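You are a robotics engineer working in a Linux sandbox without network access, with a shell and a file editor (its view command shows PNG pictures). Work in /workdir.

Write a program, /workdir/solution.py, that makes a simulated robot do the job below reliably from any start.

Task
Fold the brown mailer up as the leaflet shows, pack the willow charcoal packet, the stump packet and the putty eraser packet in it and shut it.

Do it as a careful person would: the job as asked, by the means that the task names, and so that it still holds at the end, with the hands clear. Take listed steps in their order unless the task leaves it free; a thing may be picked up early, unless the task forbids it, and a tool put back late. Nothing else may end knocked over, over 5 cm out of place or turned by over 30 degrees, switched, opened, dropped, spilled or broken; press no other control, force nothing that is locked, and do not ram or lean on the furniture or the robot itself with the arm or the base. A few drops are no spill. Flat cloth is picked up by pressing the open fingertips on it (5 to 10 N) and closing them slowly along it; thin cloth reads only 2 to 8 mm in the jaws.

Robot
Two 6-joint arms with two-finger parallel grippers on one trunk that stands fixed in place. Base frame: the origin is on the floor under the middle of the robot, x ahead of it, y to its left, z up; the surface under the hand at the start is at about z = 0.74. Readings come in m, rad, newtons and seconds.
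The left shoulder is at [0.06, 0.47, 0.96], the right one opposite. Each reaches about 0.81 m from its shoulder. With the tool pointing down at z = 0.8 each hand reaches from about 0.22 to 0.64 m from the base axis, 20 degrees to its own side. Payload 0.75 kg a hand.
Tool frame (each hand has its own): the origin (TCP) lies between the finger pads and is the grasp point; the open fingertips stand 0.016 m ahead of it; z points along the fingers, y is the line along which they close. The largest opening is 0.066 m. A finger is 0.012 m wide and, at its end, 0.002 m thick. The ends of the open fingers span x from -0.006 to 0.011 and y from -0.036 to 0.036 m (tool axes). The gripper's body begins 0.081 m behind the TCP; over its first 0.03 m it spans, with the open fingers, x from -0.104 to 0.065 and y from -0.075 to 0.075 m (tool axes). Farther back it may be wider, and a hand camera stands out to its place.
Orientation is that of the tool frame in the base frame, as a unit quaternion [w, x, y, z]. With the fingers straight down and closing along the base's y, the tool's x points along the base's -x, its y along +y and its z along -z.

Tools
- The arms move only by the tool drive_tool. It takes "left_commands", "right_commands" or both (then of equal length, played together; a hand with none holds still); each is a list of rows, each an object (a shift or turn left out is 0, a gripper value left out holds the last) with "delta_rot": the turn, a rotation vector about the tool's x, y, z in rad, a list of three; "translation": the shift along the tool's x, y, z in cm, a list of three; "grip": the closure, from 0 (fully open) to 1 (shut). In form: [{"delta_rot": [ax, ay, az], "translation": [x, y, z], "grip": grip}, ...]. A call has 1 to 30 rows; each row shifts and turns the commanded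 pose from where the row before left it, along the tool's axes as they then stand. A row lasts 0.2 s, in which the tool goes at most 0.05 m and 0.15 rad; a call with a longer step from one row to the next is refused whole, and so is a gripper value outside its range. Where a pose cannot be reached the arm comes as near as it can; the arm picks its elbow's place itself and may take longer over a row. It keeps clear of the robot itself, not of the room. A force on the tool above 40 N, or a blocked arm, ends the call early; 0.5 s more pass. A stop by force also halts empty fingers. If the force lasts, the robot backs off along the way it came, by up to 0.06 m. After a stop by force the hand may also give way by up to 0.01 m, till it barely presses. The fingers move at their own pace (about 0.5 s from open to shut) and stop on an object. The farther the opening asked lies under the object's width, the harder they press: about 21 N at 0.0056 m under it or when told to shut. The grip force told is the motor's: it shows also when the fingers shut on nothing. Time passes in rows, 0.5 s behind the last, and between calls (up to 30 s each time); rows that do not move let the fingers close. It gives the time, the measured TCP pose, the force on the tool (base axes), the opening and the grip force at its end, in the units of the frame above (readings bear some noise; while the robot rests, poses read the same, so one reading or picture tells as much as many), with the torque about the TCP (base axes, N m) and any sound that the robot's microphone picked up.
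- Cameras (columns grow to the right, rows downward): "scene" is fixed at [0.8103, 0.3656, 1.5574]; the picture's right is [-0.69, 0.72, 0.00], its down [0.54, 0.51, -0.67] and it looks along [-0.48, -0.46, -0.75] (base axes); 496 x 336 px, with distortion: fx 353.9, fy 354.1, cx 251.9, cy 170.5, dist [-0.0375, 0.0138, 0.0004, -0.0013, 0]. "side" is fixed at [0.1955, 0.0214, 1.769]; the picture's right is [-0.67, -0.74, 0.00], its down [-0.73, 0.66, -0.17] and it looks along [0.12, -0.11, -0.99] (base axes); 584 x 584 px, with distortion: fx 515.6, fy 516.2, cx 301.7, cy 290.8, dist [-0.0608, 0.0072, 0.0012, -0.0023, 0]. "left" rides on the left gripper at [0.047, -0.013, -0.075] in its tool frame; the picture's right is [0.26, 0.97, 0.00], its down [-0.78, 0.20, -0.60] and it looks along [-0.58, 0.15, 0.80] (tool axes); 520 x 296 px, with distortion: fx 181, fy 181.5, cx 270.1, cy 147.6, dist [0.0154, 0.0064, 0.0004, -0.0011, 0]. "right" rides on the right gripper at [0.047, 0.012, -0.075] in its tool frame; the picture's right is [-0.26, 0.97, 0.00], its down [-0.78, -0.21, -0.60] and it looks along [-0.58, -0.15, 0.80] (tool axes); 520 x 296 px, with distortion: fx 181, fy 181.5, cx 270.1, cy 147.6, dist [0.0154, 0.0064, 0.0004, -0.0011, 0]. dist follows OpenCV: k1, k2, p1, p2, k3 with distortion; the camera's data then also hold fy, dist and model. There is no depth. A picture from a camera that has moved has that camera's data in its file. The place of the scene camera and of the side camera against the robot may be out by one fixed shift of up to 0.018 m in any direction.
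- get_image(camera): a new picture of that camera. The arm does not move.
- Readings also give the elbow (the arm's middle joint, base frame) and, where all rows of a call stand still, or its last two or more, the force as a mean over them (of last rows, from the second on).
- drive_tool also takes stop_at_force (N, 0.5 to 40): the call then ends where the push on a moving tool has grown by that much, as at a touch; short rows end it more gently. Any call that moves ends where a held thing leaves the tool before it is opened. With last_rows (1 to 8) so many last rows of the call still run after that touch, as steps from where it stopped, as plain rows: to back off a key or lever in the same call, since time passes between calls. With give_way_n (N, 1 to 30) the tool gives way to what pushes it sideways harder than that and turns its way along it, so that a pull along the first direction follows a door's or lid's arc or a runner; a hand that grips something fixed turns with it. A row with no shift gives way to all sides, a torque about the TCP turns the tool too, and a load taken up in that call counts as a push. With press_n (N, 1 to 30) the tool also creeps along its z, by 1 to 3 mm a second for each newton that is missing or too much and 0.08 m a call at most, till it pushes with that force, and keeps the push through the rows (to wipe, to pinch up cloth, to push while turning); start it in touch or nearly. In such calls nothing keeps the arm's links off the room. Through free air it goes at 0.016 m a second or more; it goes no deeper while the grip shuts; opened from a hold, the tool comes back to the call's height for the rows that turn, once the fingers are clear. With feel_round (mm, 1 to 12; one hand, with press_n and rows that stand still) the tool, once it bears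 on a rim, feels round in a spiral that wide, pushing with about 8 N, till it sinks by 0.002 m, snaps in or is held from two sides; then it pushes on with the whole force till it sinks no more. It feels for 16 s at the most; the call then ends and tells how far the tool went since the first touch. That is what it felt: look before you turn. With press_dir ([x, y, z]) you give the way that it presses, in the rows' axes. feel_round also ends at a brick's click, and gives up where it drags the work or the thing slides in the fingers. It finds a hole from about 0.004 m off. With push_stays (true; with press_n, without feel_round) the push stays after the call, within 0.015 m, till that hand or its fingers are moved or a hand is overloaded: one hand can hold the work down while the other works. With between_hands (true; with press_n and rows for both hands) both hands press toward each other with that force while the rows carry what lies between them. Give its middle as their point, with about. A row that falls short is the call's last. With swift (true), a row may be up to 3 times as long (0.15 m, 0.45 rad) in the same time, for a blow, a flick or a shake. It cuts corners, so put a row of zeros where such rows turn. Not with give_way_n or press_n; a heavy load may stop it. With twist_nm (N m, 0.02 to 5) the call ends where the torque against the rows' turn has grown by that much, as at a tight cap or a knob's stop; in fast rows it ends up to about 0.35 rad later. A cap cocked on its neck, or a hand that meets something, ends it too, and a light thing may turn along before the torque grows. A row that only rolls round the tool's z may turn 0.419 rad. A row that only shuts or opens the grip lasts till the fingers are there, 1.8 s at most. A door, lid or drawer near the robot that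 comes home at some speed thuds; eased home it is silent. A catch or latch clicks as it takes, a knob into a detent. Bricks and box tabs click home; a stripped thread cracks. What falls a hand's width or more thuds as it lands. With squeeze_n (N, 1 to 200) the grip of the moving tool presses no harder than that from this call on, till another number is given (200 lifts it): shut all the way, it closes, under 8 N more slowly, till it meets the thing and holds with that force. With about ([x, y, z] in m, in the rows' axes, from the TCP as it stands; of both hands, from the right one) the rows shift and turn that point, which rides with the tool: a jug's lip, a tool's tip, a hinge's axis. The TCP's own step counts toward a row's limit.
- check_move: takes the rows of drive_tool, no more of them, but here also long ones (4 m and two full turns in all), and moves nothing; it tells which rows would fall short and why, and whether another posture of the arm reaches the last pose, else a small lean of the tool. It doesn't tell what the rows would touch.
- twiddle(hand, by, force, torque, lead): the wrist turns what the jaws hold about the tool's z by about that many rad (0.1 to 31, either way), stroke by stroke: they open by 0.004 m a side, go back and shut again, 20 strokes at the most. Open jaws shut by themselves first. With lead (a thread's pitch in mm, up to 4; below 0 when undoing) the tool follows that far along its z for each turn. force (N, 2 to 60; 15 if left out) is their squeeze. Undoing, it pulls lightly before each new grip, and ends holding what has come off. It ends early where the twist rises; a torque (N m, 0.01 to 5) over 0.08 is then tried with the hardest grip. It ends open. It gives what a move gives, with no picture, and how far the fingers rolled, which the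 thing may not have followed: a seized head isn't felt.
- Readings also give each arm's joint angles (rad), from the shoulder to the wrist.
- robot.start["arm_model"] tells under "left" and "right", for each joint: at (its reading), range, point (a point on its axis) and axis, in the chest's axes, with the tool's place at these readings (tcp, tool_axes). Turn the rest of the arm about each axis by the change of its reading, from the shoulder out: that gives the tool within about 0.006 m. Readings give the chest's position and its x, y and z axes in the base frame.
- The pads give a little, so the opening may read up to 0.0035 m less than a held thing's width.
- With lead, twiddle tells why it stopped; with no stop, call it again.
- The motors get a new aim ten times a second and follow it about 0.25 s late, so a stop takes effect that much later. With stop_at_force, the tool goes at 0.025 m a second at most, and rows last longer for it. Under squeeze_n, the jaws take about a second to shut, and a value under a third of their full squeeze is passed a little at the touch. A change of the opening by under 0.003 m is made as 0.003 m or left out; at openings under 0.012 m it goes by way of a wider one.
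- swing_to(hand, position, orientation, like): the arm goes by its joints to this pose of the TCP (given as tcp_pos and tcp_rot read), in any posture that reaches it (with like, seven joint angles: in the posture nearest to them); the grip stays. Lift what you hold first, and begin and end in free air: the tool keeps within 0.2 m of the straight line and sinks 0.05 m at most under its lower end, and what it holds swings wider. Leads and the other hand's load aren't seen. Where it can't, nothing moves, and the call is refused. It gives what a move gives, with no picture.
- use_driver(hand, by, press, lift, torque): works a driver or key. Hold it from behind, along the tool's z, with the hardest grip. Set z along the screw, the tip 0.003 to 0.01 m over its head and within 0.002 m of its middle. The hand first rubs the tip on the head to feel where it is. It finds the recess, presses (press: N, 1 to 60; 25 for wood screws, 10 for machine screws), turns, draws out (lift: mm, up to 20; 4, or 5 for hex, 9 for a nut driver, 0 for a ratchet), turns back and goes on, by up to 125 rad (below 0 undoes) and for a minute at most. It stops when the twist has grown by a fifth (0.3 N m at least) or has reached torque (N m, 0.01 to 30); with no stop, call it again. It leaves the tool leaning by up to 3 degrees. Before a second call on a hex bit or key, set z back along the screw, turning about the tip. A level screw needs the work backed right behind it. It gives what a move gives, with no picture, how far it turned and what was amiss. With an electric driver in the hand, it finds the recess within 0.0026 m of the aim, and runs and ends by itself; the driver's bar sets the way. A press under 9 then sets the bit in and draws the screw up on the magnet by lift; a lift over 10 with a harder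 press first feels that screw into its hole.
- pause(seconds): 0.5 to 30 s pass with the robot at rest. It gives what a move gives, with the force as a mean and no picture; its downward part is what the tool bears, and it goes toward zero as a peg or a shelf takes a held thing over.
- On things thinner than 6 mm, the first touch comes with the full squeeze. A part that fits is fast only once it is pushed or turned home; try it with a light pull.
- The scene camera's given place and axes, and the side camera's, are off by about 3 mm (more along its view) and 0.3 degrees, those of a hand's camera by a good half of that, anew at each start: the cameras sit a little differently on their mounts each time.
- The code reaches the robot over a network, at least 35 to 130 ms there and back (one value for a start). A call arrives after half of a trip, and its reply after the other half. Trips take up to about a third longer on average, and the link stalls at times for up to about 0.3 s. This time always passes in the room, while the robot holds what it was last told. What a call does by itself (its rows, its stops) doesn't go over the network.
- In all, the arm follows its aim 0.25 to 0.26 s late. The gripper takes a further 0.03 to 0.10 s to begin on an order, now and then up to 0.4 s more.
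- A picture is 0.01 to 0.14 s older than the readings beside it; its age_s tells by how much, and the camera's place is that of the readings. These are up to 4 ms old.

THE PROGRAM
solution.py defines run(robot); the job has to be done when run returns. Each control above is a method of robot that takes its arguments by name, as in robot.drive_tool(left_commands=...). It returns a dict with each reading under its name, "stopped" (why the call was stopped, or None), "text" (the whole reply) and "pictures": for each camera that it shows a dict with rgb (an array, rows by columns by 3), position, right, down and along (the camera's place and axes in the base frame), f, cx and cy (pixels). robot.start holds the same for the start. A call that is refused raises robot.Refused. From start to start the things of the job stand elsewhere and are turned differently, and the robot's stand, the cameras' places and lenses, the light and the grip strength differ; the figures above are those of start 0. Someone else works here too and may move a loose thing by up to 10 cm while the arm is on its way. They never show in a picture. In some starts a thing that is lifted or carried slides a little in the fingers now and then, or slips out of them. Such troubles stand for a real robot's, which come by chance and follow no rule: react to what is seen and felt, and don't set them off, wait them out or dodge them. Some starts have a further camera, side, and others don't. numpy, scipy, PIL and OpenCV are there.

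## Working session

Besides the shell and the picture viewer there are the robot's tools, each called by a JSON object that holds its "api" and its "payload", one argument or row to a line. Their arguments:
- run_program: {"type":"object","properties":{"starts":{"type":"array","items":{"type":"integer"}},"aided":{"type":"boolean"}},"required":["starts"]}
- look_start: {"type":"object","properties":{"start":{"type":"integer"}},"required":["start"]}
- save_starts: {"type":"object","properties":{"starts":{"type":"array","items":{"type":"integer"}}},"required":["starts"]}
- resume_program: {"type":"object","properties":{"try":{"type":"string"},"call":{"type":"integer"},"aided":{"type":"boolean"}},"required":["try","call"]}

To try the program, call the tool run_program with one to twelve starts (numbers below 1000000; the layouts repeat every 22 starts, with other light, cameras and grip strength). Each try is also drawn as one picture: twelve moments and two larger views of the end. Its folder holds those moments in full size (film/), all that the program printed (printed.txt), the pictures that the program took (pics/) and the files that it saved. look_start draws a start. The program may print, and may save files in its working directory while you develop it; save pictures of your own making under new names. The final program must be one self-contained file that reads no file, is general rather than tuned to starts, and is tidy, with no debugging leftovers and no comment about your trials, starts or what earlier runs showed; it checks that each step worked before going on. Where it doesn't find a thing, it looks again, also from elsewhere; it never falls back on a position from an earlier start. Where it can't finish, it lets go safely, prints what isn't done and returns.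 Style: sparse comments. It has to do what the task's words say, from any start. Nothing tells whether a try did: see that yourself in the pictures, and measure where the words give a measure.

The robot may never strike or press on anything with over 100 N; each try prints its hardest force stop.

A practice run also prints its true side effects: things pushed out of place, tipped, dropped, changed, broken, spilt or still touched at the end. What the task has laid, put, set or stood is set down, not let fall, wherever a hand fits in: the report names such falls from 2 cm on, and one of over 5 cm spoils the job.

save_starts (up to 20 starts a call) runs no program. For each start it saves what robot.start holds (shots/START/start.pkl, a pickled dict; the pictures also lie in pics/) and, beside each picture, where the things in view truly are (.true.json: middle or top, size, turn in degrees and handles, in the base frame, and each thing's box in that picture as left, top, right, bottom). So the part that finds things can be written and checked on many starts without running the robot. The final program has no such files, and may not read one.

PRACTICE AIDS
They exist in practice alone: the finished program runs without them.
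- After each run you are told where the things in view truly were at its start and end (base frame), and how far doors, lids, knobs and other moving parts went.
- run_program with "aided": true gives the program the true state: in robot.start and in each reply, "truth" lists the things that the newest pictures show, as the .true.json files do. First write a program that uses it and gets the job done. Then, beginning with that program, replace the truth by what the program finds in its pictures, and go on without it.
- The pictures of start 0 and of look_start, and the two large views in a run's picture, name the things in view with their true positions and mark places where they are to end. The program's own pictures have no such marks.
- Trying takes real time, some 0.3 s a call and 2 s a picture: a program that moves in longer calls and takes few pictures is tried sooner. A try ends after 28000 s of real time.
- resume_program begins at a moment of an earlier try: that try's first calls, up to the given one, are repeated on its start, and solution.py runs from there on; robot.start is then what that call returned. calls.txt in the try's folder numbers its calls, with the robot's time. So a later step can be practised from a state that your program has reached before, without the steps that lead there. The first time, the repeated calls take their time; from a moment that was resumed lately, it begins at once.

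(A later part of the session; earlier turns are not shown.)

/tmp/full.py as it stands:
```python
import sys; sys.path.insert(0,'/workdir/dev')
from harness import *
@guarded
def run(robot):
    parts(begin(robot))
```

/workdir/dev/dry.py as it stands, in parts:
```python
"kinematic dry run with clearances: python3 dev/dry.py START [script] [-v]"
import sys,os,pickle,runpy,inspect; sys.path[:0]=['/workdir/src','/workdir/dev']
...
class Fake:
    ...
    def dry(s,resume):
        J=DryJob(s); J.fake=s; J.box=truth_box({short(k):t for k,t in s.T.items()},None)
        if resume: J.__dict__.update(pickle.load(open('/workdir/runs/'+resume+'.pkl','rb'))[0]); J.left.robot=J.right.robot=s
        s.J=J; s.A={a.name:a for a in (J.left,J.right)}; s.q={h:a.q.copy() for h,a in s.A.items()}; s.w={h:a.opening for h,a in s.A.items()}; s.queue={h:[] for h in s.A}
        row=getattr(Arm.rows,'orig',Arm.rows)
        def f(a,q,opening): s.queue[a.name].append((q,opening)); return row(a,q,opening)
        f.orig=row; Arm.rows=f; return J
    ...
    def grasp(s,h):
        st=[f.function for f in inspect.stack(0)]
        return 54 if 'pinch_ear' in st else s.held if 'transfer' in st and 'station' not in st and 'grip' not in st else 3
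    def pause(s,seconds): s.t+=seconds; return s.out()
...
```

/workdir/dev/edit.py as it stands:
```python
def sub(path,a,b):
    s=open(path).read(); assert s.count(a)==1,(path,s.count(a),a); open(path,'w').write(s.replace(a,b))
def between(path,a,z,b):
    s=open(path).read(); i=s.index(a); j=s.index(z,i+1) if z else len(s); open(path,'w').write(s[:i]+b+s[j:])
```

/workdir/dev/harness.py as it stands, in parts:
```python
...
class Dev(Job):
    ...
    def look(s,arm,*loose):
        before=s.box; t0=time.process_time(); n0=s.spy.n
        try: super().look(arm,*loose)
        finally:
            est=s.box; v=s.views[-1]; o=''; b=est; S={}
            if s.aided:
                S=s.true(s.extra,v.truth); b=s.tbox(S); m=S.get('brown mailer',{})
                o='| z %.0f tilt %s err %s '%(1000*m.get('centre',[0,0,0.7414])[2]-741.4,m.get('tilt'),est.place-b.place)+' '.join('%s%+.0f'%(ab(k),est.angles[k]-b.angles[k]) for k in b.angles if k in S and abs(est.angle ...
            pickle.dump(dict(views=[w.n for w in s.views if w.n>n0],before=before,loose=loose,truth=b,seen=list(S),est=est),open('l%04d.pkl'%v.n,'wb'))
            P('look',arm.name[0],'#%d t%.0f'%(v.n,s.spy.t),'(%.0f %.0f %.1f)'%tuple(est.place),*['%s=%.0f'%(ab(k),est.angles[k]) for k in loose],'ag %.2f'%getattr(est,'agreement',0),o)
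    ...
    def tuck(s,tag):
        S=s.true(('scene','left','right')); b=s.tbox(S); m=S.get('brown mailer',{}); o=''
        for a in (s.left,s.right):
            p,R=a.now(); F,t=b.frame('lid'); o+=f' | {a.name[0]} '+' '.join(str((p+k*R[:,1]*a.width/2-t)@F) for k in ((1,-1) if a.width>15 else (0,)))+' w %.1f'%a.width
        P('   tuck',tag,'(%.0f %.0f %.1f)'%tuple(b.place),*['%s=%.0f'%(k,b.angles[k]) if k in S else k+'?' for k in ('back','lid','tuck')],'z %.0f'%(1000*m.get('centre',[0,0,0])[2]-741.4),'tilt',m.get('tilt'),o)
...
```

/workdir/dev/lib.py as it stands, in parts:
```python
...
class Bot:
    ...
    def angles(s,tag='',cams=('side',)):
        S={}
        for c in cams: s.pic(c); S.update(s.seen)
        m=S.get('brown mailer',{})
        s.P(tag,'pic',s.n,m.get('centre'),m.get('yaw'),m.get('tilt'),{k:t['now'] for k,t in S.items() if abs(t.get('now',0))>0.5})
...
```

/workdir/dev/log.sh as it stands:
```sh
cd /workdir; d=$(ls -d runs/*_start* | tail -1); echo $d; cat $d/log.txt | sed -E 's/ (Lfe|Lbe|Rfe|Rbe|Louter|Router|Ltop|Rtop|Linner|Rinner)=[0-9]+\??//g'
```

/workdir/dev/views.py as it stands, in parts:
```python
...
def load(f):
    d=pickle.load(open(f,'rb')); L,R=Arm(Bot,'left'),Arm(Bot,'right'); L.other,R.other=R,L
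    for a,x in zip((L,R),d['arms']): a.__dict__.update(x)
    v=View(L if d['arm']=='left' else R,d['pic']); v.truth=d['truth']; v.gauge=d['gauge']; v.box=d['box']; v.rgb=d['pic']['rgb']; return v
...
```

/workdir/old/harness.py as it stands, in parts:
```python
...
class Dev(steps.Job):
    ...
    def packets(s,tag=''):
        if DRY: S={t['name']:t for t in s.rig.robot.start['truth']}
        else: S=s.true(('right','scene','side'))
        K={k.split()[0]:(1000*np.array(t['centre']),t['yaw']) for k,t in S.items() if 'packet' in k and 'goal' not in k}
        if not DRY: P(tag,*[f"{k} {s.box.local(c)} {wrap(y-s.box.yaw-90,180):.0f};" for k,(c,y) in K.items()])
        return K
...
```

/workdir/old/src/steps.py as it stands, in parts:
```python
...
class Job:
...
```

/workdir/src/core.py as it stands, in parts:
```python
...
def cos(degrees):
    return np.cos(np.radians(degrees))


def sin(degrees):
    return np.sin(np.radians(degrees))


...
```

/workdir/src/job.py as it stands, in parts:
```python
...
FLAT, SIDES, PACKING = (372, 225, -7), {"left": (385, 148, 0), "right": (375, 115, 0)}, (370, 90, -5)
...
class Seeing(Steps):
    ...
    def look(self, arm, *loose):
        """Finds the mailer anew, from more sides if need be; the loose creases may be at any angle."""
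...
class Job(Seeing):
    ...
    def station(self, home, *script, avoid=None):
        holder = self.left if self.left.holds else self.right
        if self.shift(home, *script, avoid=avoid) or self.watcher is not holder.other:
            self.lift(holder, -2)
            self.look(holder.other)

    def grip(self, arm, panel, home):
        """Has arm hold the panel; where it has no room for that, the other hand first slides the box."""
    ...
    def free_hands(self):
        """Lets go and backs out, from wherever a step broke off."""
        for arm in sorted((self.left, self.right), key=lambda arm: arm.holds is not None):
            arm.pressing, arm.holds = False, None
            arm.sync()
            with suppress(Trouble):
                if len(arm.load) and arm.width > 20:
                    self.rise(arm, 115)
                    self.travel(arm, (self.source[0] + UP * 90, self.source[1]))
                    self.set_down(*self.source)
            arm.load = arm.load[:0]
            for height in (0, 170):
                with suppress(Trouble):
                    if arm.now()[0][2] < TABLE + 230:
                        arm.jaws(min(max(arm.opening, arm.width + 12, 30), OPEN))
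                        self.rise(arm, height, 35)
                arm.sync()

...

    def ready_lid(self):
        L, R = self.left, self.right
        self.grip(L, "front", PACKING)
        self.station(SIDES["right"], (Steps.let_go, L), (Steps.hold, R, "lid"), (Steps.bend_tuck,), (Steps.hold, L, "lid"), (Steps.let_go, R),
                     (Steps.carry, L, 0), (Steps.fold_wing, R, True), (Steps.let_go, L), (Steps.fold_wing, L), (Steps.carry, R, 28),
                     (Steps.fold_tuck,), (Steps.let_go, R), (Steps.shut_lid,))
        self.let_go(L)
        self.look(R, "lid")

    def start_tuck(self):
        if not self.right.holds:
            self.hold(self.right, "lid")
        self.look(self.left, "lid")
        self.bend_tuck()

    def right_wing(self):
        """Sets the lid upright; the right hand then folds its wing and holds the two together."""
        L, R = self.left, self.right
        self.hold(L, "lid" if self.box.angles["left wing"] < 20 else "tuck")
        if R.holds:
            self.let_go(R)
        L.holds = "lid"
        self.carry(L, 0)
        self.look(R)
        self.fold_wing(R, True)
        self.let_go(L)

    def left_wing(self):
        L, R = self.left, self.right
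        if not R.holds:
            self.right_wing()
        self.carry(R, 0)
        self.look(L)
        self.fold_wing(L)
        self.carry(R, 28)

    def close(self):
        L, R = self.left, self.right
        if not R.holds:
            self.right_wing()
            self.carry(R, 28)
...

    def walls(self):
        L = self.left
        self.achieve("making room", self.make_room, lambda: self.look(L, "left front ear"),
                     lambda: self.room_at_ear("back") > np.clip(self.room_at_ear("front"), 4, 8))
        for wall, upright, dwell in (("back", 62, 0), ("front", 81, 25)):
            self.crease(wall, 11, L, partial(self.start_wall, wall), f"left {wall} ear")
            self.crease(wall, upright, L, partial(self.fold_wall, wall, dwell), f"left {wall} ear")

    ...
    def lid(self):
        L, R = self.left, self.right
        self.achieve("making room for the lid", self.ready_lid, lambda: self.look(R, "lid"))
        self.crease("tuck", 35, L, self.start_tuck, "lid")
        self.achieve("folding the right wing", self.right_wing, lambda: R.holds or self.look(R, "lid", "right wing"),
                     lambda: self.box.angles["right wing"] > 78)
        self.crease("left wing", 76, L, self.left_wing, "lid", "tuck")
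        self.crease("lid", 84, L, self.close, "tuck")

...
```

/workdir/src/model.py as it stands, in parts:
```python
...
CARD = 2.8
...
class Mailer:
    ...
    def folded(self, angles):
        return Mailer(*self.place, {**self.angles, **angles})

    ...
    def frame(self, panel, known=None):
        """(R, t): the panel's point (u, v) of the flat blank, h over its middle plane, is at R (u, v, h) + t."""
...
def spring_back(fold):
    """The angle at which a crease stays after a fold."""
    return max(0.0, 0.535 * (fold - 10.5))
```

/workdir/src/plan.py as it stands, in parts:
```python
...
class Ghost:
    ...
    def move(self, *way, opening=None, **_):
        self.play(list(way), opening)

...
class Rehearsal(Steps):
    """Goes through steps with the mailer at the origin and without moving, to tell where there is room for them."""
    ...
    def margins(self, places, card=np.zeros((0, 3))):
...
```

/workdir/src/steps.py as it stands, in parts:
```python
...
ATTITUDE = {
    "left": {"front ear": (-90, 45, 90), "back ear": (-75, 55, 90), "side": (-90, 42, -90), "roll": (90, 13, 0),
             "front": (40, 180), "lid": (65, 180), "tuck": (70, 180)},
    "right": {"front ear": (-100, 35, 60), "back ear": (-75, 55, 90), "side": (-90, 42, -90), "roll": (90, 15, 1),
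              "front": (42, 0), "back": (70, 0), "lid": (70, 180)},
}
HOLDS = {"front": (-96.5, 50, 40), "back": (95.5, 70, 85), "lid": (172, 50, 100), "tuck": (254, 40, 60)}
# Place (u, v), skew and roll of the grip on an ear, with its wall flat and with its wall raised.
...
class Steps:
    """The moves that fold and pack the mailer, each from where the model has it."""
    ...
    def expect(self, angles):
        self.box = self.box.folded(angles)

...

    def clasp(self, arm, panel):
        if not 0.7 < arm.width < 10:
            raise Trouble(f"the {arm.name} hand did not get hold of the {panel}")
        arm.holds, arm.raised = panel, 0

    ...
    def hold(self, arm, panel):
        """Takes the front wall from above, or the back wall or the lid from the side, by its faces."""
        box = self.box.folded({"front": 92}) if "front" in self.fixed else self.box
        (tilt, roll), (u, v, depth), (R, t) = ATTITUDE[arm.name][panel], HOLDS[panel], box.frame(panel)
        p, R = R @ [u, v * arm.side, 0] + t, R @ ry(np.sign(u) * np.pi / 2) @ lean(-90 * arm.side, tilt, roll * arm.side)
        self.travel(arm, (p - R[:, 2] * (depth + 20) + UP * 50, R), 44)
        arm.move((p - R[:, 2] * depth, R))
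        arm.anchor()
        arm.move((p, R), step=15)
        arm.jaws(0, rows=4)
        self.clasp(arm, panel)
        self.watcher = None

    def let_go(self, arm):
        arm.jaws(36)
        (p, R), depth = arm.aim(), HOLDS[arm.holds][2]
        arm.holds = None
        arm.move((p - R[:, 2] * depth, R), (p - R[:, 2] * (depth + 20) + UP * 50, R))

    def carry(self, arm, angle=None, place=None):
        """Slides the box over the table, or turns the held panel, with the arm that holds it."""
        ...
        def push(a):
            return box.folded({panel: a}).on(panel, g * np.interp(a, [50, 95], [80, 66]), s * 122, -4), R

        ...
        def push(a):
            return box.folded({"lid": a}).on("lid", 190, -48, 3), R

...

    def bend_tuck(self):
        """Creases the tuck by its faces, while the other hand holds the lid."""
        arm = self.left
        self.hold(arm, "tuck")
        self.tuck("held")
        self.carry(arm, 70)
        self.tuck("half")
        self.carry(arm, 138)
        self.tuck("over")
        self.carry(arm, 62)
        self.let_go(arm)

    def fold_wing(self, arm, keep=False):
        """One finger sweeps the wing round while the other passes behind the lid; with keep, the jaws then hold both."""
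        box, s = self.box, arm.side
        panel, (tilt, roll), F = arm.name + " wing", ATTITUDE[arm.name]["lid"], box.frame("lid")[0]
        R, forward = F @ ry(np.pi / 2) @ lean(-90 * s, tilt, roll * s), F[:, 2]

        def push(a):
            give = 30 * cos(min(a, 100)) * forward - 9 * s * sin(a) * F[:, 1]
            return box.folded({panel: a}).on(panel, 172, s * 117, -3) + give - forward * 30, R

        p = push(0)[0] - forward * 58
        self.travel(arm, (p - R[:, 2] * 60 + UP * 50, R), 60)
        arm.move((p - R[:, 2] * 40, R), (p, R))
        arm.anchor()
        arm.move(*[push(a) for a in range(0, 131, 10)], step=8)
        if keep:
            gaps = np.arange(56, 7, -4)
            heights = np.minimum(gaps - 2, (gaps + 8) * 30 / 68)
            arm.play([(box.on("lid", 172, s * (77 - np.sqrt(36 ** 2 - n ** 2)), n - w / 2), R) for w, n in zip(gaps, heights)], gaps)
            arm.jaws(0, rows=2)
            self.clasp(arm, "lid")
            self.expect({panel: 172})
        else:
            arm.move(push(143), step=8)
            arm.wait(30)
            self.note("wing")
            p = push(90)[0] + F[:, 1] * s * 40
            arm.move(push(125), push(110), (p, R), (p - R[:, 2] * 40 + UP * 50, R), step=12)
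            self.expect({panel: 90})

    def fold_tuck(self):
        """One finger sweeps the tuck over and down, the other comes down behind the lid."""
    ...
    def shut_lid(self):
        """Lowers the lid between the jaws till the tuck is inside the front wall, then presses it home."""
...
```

View /workdir/runs/085_start6/film.png

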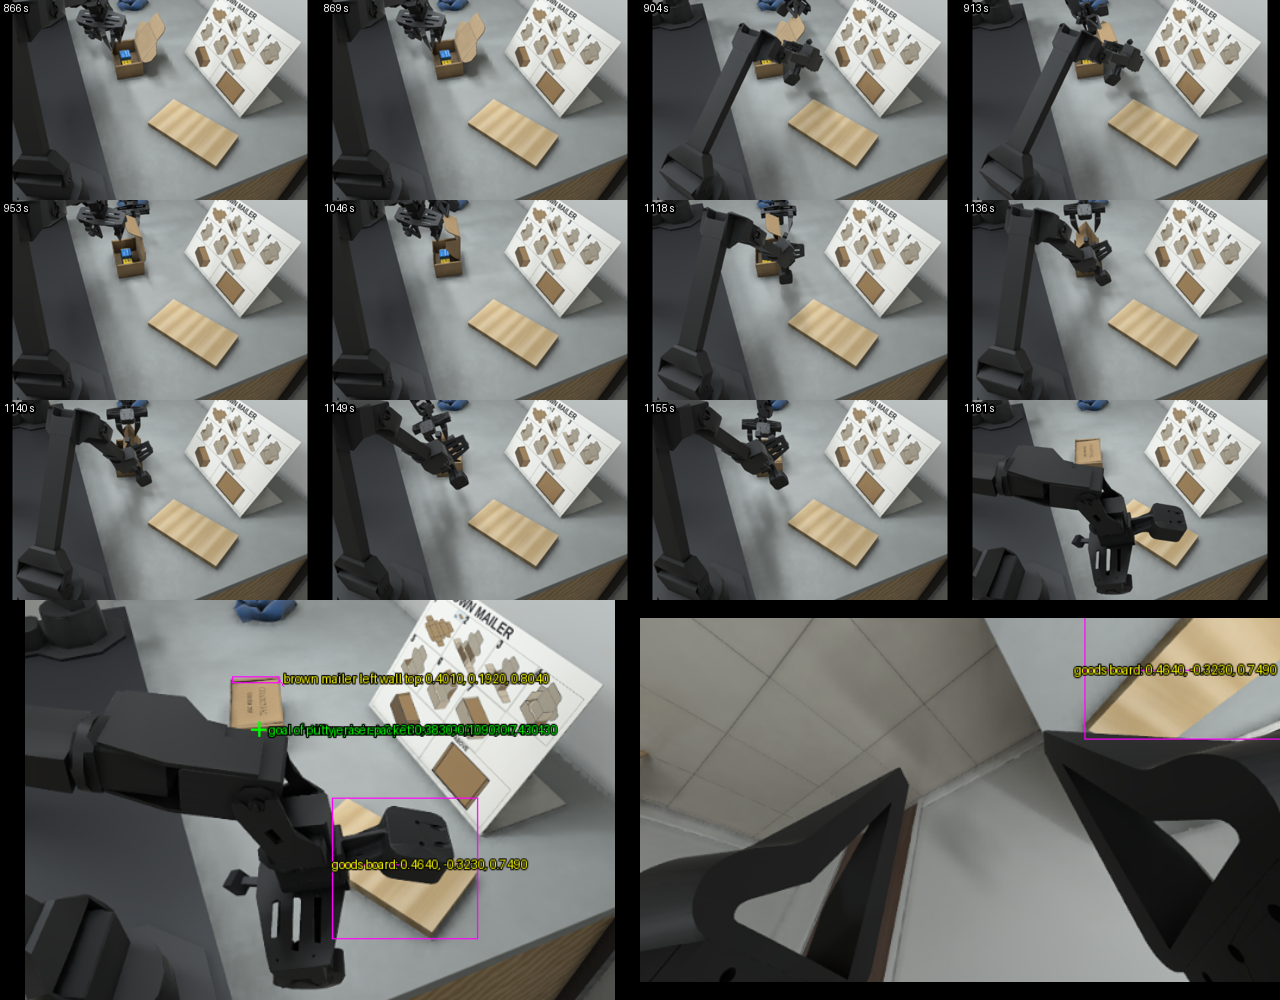

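```bash
cd /workdir
cat > /tmp/e.py <<'E'
import sys; sys.path.insert(0,'dev')
from edit import *
S='src/steps.py'; J='src/job.py'
sub(S,'''"tuck": (70, 180)},''','''"tuck": (70, 180), "wing": (65, 180)},''')
sub(S,'''"back": (70, 0), "lid": (70, 180)},''','''"back": (70, 0), "lid": (70, 180), "wing": (60, 180)},''')
sub(S,'''"tuck": (254, 40, 60)}''','''"tuck": (254, 40, 60), "wing": (170, 110, 45)}''')
sub(S,'''        """Takes the front wall from above, or the back wall or the lid from the side, by its faces."""
        box = self.box.folded({"front": 92}) if "front" in self.fixed else self.box
        (tilt, roll), (u, v, depth), (R, t) = ATTITUDE[arm.name][panel], HOLDS[panel], box.frame(panel)
''','''        """Takes a panel by its faces: the front wall from above, any other from the side."""
        box, kind = self.box.folded({"front": 92}) if "front" in self.fixed else self.box, panel.split()[-1]
        (tilt, roll), (u, v, depth), (R, t) = ATTITUDE[arm.name][kind], HOLDS[kind], box.frame(panel)
''')
sub(S,'HOLDS[arm.holds][2]','HOLDS[arm.holds.split()[-1]][2]')
between(S,'''    def bend_tuck(self):''','''    def fold_wing(self''','''    def bend(self, arm, panel, angle):
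        """Creases the tuck or a wing by its faces, while the other hand holds the lid."""
        self.hold(arm, panel)
        self.carry(arm, angle)
        self.tuck("over")
        self.carry(arm, spring_back(angle))
        self.let_go(arm)

''')
sub(S,'''give = 30 * cos(min(a, 100)) * forward - 9 * s * sin(a) * F[:, 1]''','''give = 10 * cos(min(a, 110)) * forward - 9 * s * sin(a) * F[:, 1]''')
sub(S,'''p = push(0)[0] - forward * 58''','''p = push(0)[0] - forward * 25''')
sub(S,'''        arm.move(*[push(a) for a in range(0, 131, 10)], step=8)
''','''        arm.move(*[push(a) for a in range(0, 91, 10)], step=8)
        self.tuck("wing 90")
        arm.move(*[push(a) for a in range(100, 131, 10)], step=8)
        self.tuck("wing 130")
''')
sub(S,'''            self.clasp(arm, "lid")
''','''            self.clasp(arm, "lid", layers=2)
''')
sub(S,'''    def clasp(self, arm, panel):
        if not 0.7 < arm.width < 10:''','''    def clasp(self, arm, panel, layers=1):
        if not CARD * layers - 2.1 < arm.width < 10:''')
sub('src/plan.py','def clasp(self, arm, panel):','def clasp(self, arm, panel, layers=1):')
sub('dev/dry.py',"return 54 if 'pinch_ear' in st else","return 54 if 'pinch_ear' in st else 6 if 'fold_wing' in st else")
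between(J,'''    def ready_lid(self):''','''    def walls(self):''','''    def ready_lid(self):
        L, R = self.left, self.right
        self.grip(L, "front", PACKING)
        self.station(SIDES["right"], (Steps.let_go, L), (Steps.hold, R, "lid"), (Steps.bend, L, "tuck", 138), (Steps.hold, L, "lid"),
                     (Steps.let_go, R), (Steps.carry, L, 0), (Steps.bend, R, "right wing", 90), (Steps.fold_wing, R, True), (Steps.let_go, L),
                     (Steps.bend, L, "left wing", 90), (Steps.fold_wing, L), (Steps.carry, R, 28), (Steps.fold_tuck,), (Steps.let_go, R),
                     (Steps.shut_lid,))
        self.let_go(L)
        self.look(R, "lid")

    def start_tuck(self):
        if not self.right.holds:
            self.hold(self.right, "lid")
        self.look(self.left, "lid")
        self.bend(self.left, "tuck", 138)

    def wing(self, arm):
        panel = arm.name + " wing"
        self.carry(arm.other, 0)
        self.look(arm)
        if self.box.angles[panel] < 35:
            self.bend(arm, panel, 90)
        self.fold_wing(arm, keep=arm is self.right)

    def right_wing(self):
        """Ends with the right hand holding the lid and its folded wing together."""
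        L, R = self.left, self.right
        self.hold(L, "lid" if self.box.angles["left wing"] < 20 else "tuck")
        if R.holds:
            self.let_go(R)
        L.holds = "lid"
        self.wing(R)
        self.let_go(L)

    def left_wing(self):
        if not self.right.holds:
            self.right_wing()
        self.wing(self.left)

    def close(self):
        L, R = self.left, self.right
        if not R.holds:
            self.right_wing()
        self.carry(R, 28)
        self.look(L, "lid", "tuck")
        self.fold_tuck()
        self.let_go(R)
        self.shut_lid()

''')
sub(J,'''self.left_wing, "lid", "tuck")''','''self.left_wing, "lid")''')
sub(J,'''        """Lets go and backs out, from wherever a step broke off."""
''','''        """Lets go and backs out, from wherever a step broke off."""
        self.expect({name: min(angle, 103) for name, angle in self.box.angles.items()})
''')
E
python3 /tmp/e.py; python3 dev/dry.py 6,13,18 /tmp/full.py -s -v | grep -v "shift/carry\|bend_lid\|fold_wall\|set_down"; cat dev/relook.py dev/views.py dev/vis.py
```

```text
start 6folding the right wing: the right arm cannot reach [399. -16. 860.]
TROUBLE folding the right wing the right arm cannot reach [399. -16. 860.] ('right wing', 'wing/bend/hold')
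[348 256 -21] 15 ; [348 256 -21] 21 ; [390 148   0] 17 ; [390 148   0] 8 ; [390 148   0] 12 ; [376 148   0] 17 ; [376 148   0] 16 ; [376 112   0] 16 ; [376 112   0] 15 ; [376 112   0] 14 ; [362 112   0] 17 ; [362 112   0] 27 ; 1 22 180 15 ; [376  94  -7] 18 ; 1 22 180 15 ; [376  94  -7] 18 ; 1 22 180 15 ; [376  94  -7] 18 ; [376  94  -7] -50
  margins 15 21 17 8 12 17 16 16 15 14 17 27 15 18 15 18 15 18 -50 time 844
start 13folding the right wing: the right wrist would have to flip
TROUBLE folding the right wing the right wrist would have to flip ('right wing', 'wing/bend/hold')
[390 220 -14] 15 ; [390 220 -14] 14 ; [390 220 -14] 16 ; [390 220 -14] 16 ; [390 220 -14] 15 ; [348 112  -7] 15 ; [334 130   0] 14 ; [334 130   0] 14 ; [334 130   0] 14 ; [362 112   0] 17 ; [362 112   0] 27 ; 1 22 180 15 ; [376  94  -7] 18 ; 1 22 180 14 ; [362  94  -7] 14 ; 3 34 180 12 ; [376 112  14] 12 ; [376 112   0] -50
  margins 15 14 16 16 15 15 14 14 14 17 27 15 18 14 14 12 12 -50 time 859
    tuck achieve/start_tuck/hold | room 3 [437. -71. 777.]
    right wing achieve/right_wing/let_go | room 3 [437. -71. 777.]
start 18folding the right wing: the right wrist would have to flip
TROUBLE folding the right wing the right wrist would have to flip ('right wing', 'wing/bend/hold')
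[362 220 -21] 16 ; [362 220 -21] 21 ; [376 220 -21] 11 ; [320 220  -7] 18 ; [320 220  -7] 16 ; [320 166  -7] 4 ; [432 202 -35] 7 ; [320 220   0] 10 ; [320 220   0] 10 ; [348 130  14] 9 ; [334 130   0] 17 ; 1 22 180 15 ; [320  94  -7] 17 ; 1 22 180 15 ; [320 112  -7] 16 ; 8 22 180 6 ; [320 130 -14] 6 ; [376 112   0] -50
  margins 16 21 11 18 16 4 7 10 10 9 17 15 17 15 16 6 6 -50 time 848
    rolling in the left wall action/at_side/roll_side | room 5 [190. 230. 830.]
    rolling in the left wall achieve/action/let_go | room 3 [349. -67. 776.]
    tuck achieve/start_tuck/hold | room 3 [437. -71. 777.]
    right wing achieve/right_wing/let_go | room 3 [437. -71. 777.]
"python3 dev/relook.py RUN [numbers]: locate again offline; with numbers draws them"
import sys; sys.path[:0]=['/workdir/dev']
from views import *
from vis import *
from mont import mont
import time
def ab(k): return k.replace('left ','L').replace('right ','R').replace('front ear','fe').replace('back ear','be')
if __name__=='__main__':
  ims=[]
  for run in sys.argv[1].split(','):
    for f in sorted(glob.glob(f'/workdir/runs/{run}/l0*.pkl')):
        n=int(f[-8:-4])
        if sys.argv[2:] and str(n) not in sys.argv[2:]: continue
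        d=pickle.load(open(f,'rb')); vs=[load(f'/workdir/runs/{run}/v%04d.pkl'%k) for k in d['views']]; t=time.time(); e=locate(vs,d['before'],d['loose']); b=d['truth']
        print(run,n,vs[0].arm.name[0],e.place-b.place,'ag %.2f'%e.agreement,' '.join('%s %.0f>%.0f(%.0f)'%(ab(k),d['before'].angles[k],e.angles[k],b.angles[k]) for k in b.angles if k in d['seen'] and (k in d['loose'] or abs(e.angles[k]-b.angles[k])>3)),'%.1fs'%(time.time()-t))
        if sys.argv[2:]: ims+=[draw(vs[0],e)]
  if ims: mont(ims,'/workdir/v/a.png',2,0.7 if len(ims)>2 else 0.9,['']*len(ims))
"rebuilds saved views offline"
import sys,glob,pickle; sys.path[:0]=['/workdir/src','/workdir/dev']
from see import *
np.set_printoptions(precision=2,suppress=True,linewidth=200)
_start=pickle.load(open('/workdir/shots/0/start.pkl','rb'))
class Bot: start=_start
def load(f):
    d=pickle.load(open(f,'rb')); L,R=Arm(Bot,'left'),Arm(Bot,'right'); L.other,R.other=R,L
    for a,x in zip((L,R),d['arms']): a.__dict__.update(x)
    v=View(L if d['arm']=='left' else R,d['pic']); v.truth=d['truth']; v.gauge=d['gauge']; v.box=d['box']; v.rgb=d['pic']['rgb']; return v
def G(g,place): return np.r_[(rz(np.radians(g[2]))@[*place[:2],0])[:2]+g[:2],place[2]+g[2]]
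import sys; sys.path[:0]=['/workdir/src','/workdir/dev']
from see import *
def picture(view,s=2):
    im=np.clip(np.exp(view.colour)-10,0,255).astype(np.uint8)[:,:,::-1].copy(); im=cv2.resize(im,None,fx=s,fy=s,interpolation=cv2.INTER_CUBIC)
    c,_=cv2.findContours(cv2.resize(view.free,None,fx=s,fy=s,interpolation=cv2.INTER_NEAREST).astype(np.uint8),cv2.RETR_LIST,cv2.CHAIN_APPROX_SIMPLE); cv2.drawContours(im,c,-1,(255,0,255),1); return im
def dots(im,px,col,s=2,r=1):
    for p in px: cv2.circle(im,tuple(np.int32(np.clip((p+0.5)*s-0.5,-1e4,1e4)*8)),r*8,col,-1,cv2.LINE_AA,3)
def draw(view,box,s=2,outline=None):
    im=picture(view,s); o=outline or Outline(view,box,view.camera()); dots(im,o.pixels[o.outer],(0,255,0),s); dots(im,o.pixels[~o.outer],(255,255,0),s); return im
class Bot:
    def __init__(s,start): s.start=start
def arms(start):
    b=Bot(start); L,R=Arm(b,'left'),Arm(b,'right'); L.other,R.other=R,L; return L,R
```

```bash
cd /workdir; cat > /tmp/scan.py <<'E'
import sys,pickle; sys.path[:0]=['/workdir/src','/workdir/dev']
from harness import *
import steps
d,n=pickle.load(open('/workdir/runs/082_start6/packets.pkl','rb')); J=Job.__new__(Job); J.__dict__.update(d); J.left.holds=None
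P_=np.array([[376,94,-7],[362,112,0],[390,148,0],[320,202,-7],[340,150,-14],[400,120,10.]])
for arm in (J.right,J.left):
  for lid in (-40,0):
    for tilt in (30,45,60,75):
      o=''
      for roll in (180,0):
        steps.ATTITUDE[arm.name]['wing']=(tilt,roll); J.box=J.box.folded({'lid':lid,'tuck':62})
        o+=' %d '%roll+str(Rehearsal(J,[(Steps.bend,arm,arm.name+' wing',90)]).margins(P_).round())
      print(arm.name,lid,tilt,o)
E
python3 /tmp/scan.py; sed -i 's/locate(vs,d\[.before.\],d\[.loose.\])/locate(vs[-2:],d["before"],d["loose"],d.get("fixed",{k for k in PANELS if k.split()[-1] not in("lid","tuck","wing")}),28)/' dev/relook.py; sed -i "s/before=before,loose=loose/before=before,fixed=s.fixed,loose=loose/" dev/harness.py; python3 dev/relook.py 085_start6 691 713 733 814
```

```text
right -40 30  180 [-50. -50. -50. -50. -50. -50.] 0 [ -37.  -57. -102.  -91.  -44. -145.]
right -40 45  180 [-50. -50. -50. -50. -50. -50.] 0 [ -9. -25. -70. -71. -27. -94.]
right -40 60  180 [-50. -50. -50. -50. -50. -50.] 0 [ 17.   6. -39. -53. -13. -41.]
right -40 75  180 [-50. -50. -50. -50. -50. -50.] 0 [ -5.   0. -11. -50. -50. -23.]
right 0 30  180 [-50. -50. -50. -50. -50. -50.] 0 [ 23.  25.   1. -34.   0.   7.]
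right 0 45  180 [-50. -50. -50. -50. -50. -50.] 0 [ -1.  -0.   5. -25.   1.   5.]
right 0 60  180 [-50. -50. -50. -50. -50. -50.] 0 [-50. -50. -50. -50. -50. -50.]
right 0 75  180 [-50. -50. -50. -50. -50. -50.] 0 [-50. -50. -50. -50. -50. -50.]
left -40 30  180 [-50. -50. -50. -50. -50. -50.] 0 [-24.  11.   2.   7.  -9.  17.]
left -40 45  180 [-50. -50. -50. -50. -50. -50.] 0 [11. 22. 15. 13.  6. 28.]
left -40 60  180 [-50. -50. -50. -50. -50. -50.] 0 [21. 25. 23. 18. 14. 22.]
left -40 75  180 [-50. -50. -50. -50. -50. -50.] 0 [  6.   1.   4.   4.   6. -50.]
left 0 30  180 [-50. -50. -50. -50. -50. -50.] 0 [16. 14. 13. 10. 12. 14.]
left 0 45  180 [-50. -50. -50. -50. -50. -50.] 0 [-50. -50. -50. -50. -50. -50.]
left 0 60  180 [-50. -50. -50. -50. -50. -50.] 0 [-50. -50. -50. -50. -50. -50.]
left 0 75  180 [-50. -50. -50. -50. -50. -50.] 0 [-50. -50. -50. -50. -50. -50.]
085_start6 691 l [ 2.21  0.38 -0.08] ag 0.67 lid -39>-42(-39) tuck 62>47(63) 1.2s
085_start6 713 r [ 1.64  0.69 -0.61] ag 0.64 tuck 47>47(63) 0.2s
085_start6 733 l [ 3.44 -0.4  -0.38] ag 0.73 lid 0>0(-4) tuck 47>41(63) 0.2s
085_start6 814 l [ 3.62 -1.62  0.18] ag 0.80 lid 28>25(23) tuck 61>67(64) Lwing 90>92(91) 1.4s
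```

View /workdir/v/a.png

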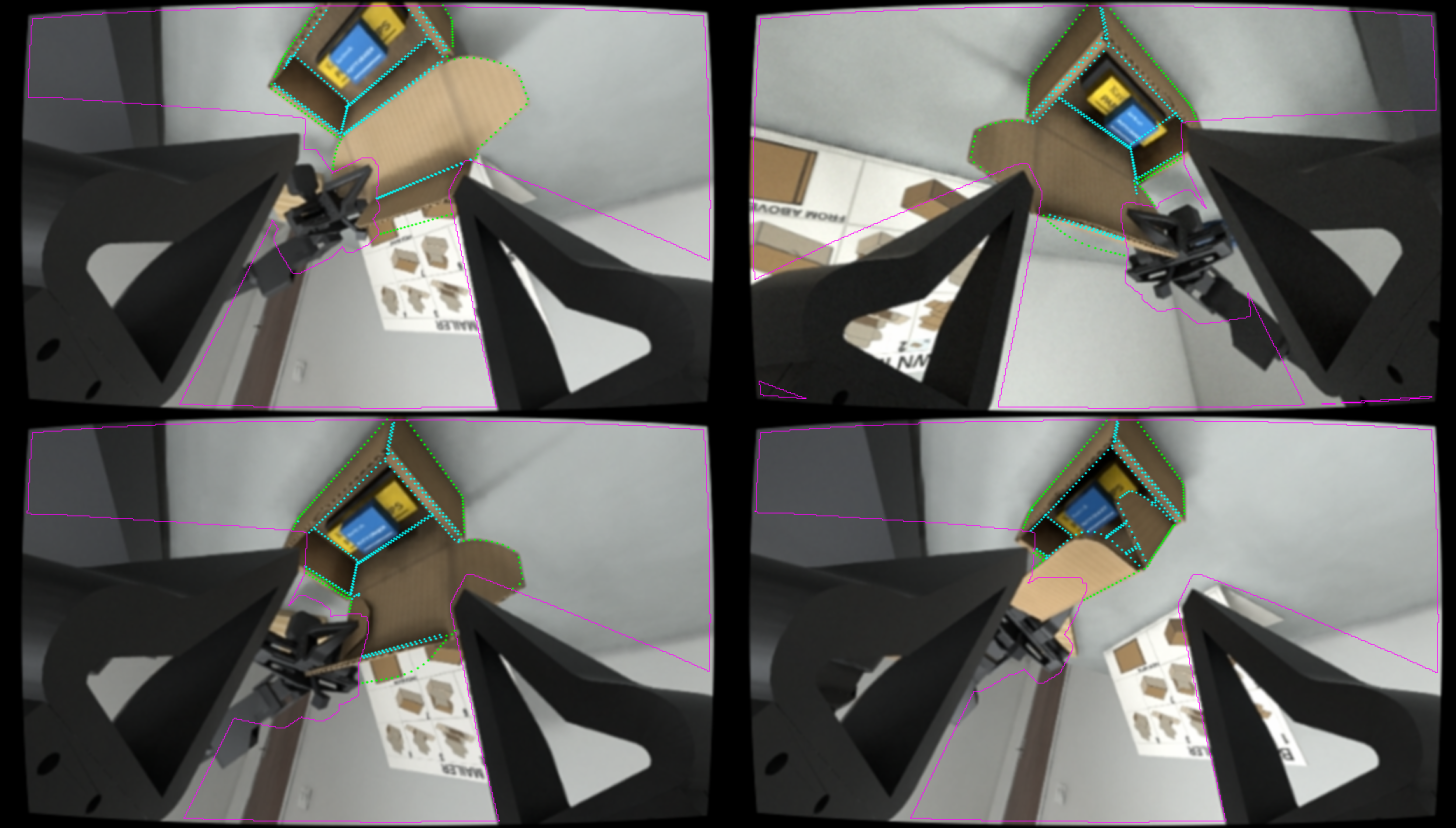

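```bash
cd /workdir; sed -i 's/"wing": (65, 180)/"wing": (30, 0)/; s/"wing": (60, 180)/"wing": (30, 0)/' src/steps.py; sed -i 's/ wing", 90)/ wing", 85)/g; s/self.bend(arm, panel, 90)/self.bend(arm, panel, 85)/' src/job.py; python3 dev/dry.py 6,13,18,21 /tmp/full.py -v | grep -v "shift/carry\|bend_lid\|fold_wall\|set_down"
```

```text
start 6  margins 15 21 17 8 12 17 16 16 15 14 17 27 15 18 15 18 15 18 13 time 980
start 13  margins 15 14 16 16 15 15 14 14 14 17 27 15 18 14 14 12 12 14 time 995
start 18  margins 16 21 11 18 16 4 7 10 10 9 17 15 17 15 16 6 6 8 time 984
    rolling in the left wall action/at_side/roll_side | room 5 [190. 230. 830.]
    rolling in the left wall achieve/action/let_go | room 3 [349. -67. 776.]
start 21  margins 15 14 16 16 15 14 9 14 10 17 27 15 18 15 18 15 18 11 time 961
    right back ear achieve/at_side/sweep_ear | room 5 [355. -68. 778.]
```

{"api": "resume_program", "payload": {
  "try": "082_start6",
  "call": 633,
  "aided": true
}}

```text
start 6: the program ran to its end; ended at 1118 s after 236 calls; force stops 0; side effects: none; picture: runs/086_start6/film.png
truly, at the start (base frame, m): brown mailer middle [0.311, 0.045, 0.741], turned -90.0 degrees; willow charcoal packet middle [0.506, -0.397, 0.766], turned -151.0 degrees; brown mailer inside top [0.315, 0.045, 0.743], turned -90.0 degrees; stump packet middle [0.464, -0.323, 0.766], turned -151.0 degrees; putty eraser packet middle [0.422, -0.249, 0.766], turned -151.0 degrees; brown mailer front wall middle [0.229, 0.045, 0.741], turned to 0.0 degrees (shut 90.0, open 0.0); brown mailer right front ear middle [0.23, -0.063, 0.741], turned to -0.0 degrees (shut 90.0, open 0.0); brown mailer right outer wall middle [0.311, -0.075, 0.741], turned to -0.0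 degrees (shut 90.0, open 0.0); brown mailer right wall top middle [0.311, -0.11, 0.741], turned to -0.0 degrees (shut 90.0, open 0.0); brown mailer back wall middle [0.395, 0.044, 0.741], turned to -0.0 degrees (shut 90.0, open 0.0); brown mailer right back ear middle [0.393, -0.063, 0.741], turned to 0.0 degrees (shut 90.0, open 0.0); brown mailer right inner wall middle [0.311, -0.144, 0.741], turned to -0.0 degrees (shut 90.0, open 0.0); brown mailer left front ear middle [0.23, 0.152, 0.741], turned to -0.0 degrees (shut 90.0, open 0.0); brown mailer left outer wall middle [0.311, 0.165, 0.741], turned to -0.0 degrees (shut 90.0, open 0.0); brown mailer left back ear middle [0.393, 0.152, 0.741], turned to 0.0 degrees (shut 90.0, open 0.0); brown mailer lid middle [0.476, 0.044, 0.741], turned to -0.0 degrees (shut 90.0, open 0.0)
truly, at the end (base frame, m): brown mailer middle [0.383, 0.114, 0.741], turned -100.0 degrees; willow charcoal packet middle [0.378, 0.121, 0.751], turned 78.0 degrees; brown mailer inside top [0.387, 0.113, 0.743], turned -100.0 degrees; stump packet middle [0.38, 0.123, 0.767], turned 78.0 degrees; putty eraser packet middle [0.381, 0.125, 0.783], turned 78.0 degrees; goods board middle [0.464, -0.323, 0.749], turned -151.0 degrees; brown mailer left wall top middle [0.398, 0.198, 0.804], turned to 94.7 degrees (shut 90.0, open 0.0)
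truly, parts that move: brown mailer front wall turns from 90 (shut) to 0 (open) degrees: 0 at the start, 0 to 89.5 on the way, 89.2 at the end; brown mailer right front ear turns from 90 (shut) to 0 (open) degrees: -0 at the start, -0 to 89.5 on the way, 89.5 at the end; brown mailer right outer wall turns from 90 (shut) to 0 (open) degrees: -0 at the start, -0 to 89.6 on the way, 89.6 at the end; brown mailer right wall top turns from 90 (shut) to 0 (open) degrees: -0 at the start, -0 to 94.3 on the way, 94.2 at the end; brown mailer back wall turns from 90 (shut) to 0 (open) degrees: -0 at the start, -0 to 91.2 on the way, 91.2 at the end; brown mailer right back ear turns from 90 (shut) to 0 (open) degrees: 0 at the start, 0 to 89.5 on the way, 89.5 at the end; brown mailer right inner wall turns from 90 (shut) to 0 (open) degrees: -0 at the start, -0 to 85.1 on the way, 85.1 at the end; brown mailer left front ear turns from 90 (shut) to 0 (open) degrees: -0 at the start, -0 to 89.4 on the way, 89.4 at the end
```

```bash
sh /workdir/dev/log.sh | sed -E 's/\| r \[[^]]*\] \[[^]]*\] w 35.9//'
```

```text
runs/086_start6
station [378.1  94.1  -7.8] 16.27
look r #638 t869 (378 93 -7.8) ag 0.82 | z 1 tilt 0 err [ 1.4  0.  -0.4] 
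look r #646 t874 (376 95 -7.7) lid=-39 ag 0.82 | z 1 tilt 0 err [ 0.3 -0.7 -0.3] 
look l #658 t891 (377 96 -7.9) lid=-39 ag 0.68 | z 1 tilt 0 err [ 1.8 -0.3 -0.2] 
   tuck over (379 96 -8.2) back=90 lid=-39 tuck=137 z 1 tilt 0  | l [180.7  39.2  28.8] w 2.0 | r [172.6 -50.5  -1. ] w 2.0
look l #683 t922 (380 97 -8.4) tuck=47 lid=-43 ag 0.65 | z 1 tilt 0 err [ 2.  -0.3 -0.3] lid-4 tuck-23
look r #705 t950 (382 99 -8.7) ag 0.72 | z 1 tilt 1 err [ 1.7  0.4 -0.5] tuck-22
   tuck over (382 114 -15.4) back=90 lid=-1 tuck=69 z 5 tilt 3  | l [174.1  53.3  -2.2] w 4.3 | r [178.8 -85.8  28.7] w 3.1
   tuck wing 90 (384 100 -7.6) back=91 lid=-2 tuck=70 z 2 tilt 2  | l [175.2  49.7   0.9] w 2.0 | r [171.7 -75.  -18.4] [169.8 -73.4  41.7] w 60.1
   tuck wing 130 (385 100 -7.0) back=91 lid=-2 tuck=70 z 2 tilt 2  | l [175.3  49.6   1. ] w 2.0 | r [173.2 -51.7 -25. ] [171.  -49.7  35. ] w 60.1
look l #752 t994 (390 103 -10.2) ag 0.73 | z 2 tilt 2 err [ 4.3 -1.1 -0.5] lid+4 tuck-27
   tuck over (394 87 -0.8) back=90 lid=3 tuck=70 z 11 tilt 7  | l [180.7  88.   16.8] w 3.9 | r [168.5 -50.8  -5.8] w 9.0
   tuck wing 90 (388 105 -10.7) back=91 lid=-3 tuck=70 z 1 tilt 1  | l [170.3  75.9  36.6] [172.8  77.1 -23.4] w 60.1 | r [168.4 -47.1   1.6] w 5.9
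   tuck wing 130 (389 104 -11.0) back=91 lid=-3 tuck=70 z 1 tilt 1  | l [169.8  49.1  29.6] [172.1  50.5 -30.5] w 60.1 | r [168.3 -46.8   1.7] w 5.9
    wing #790 (390 104 -11.5) back=91 lid=-3 tuck=70 Lwing=153 Rwing=172 | l at [ 60.7  44.2 119.6] err [ 2.6  2.7 -2.3] w 60.1 | r at [ 50.8 -46.9 117.3] err [ 5.9 -1.7 -4.6] w 5.9
look l #795 t1064 (392 104 -11.7) Lwing=91 lid=-0 ag 0.75 | z 1 tilt 1 err [ 2.6 -0.9 -0.2] tuck-24
look l #801 t1068 (390 104 -10.9) lid=26 tuck=68 ag 0.74 | z 2 tilt 2 err [ 2.8 -1.3  0. ] 
   tuck behind (387 105 -11.1) back=91 lid=24 tuck=70 z 2 tilt 1  | l [229.8  21.9 -24.3] [255.3  21.7  30.1] w 60.1 | r [168.7 -46.5   1.1] w 5.9
   tuck 92.41934224234976 (387 105 -11.6) back=91 lid=24 tuck=101 z 2 tilt 1  | l [183.   24.2 -15.9] [208.6  23.7  38.5] w 60.1 | r [168.4 -46.2   0.9] w 5.9
   tuck 125.0 (390 104 -12.1) back=91 lid=24 tuck=130 z 1 tilt 1  | l [163.5  23.9 -21.3] [189.3  23.1  32.9] w 60.1 | r [167.9 -46.    0.8] w 5.9
   tuck caged (392 102 -13.6) back=91 lid=24 tuck=128 z 1 tilt 1  | l [172.5  25.3  -1.7] [189.6  23.8  34.2] w 39.8 | r [167.4 -45.9   1.2] w 5.9
   tuck tuck in (396 102 -12.3) back=91 lid=52 tuck=124 z -0 tilt 0  | l [175.2  24.6  -1.1] [190.7  23.3  36. ] w 40.2 
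   tuck 68 (395 104 -11.4) back=91 lid=64 tuck=111 z -0 tilt 0  | l [175.9  24.3  -0.4] [205.4  24.1  26.9] w 40.2 
   tuck 78 (394 104 -11.0) back=91 lid=73 tuck=103 z -0 tilt 0  | l [172.6  24.3  -0.6] [222.3  23.8  17.8] w 53.0 
   tuck 88 (393 104 -10.9) back=91 lid=83 tuck=96 z -0 tilt 0  | l [172.4  24.7   0. ] [228.5  24.3  -3.2] w 56.2 
   tuck 98 (393 105 -11.0) back=91 lid=92 tuck=88 z -0 tilt 0  | l [172.6  24.6  -0.1] [227.1  24.1 -12.1] w 55.8 
located 0.84 0.67 5.09 2.90 3.00
located 0.73 0.84 5.24 2.95 3.00
look l #864 t1106 (394 105 -10.9) lid=93 tuck=90 ag 0.84 | z -0 tilt 0 err [ 0.8 -0.   0.1] Rwing-3
SAVED lid call 865
FINISHED t1106
```

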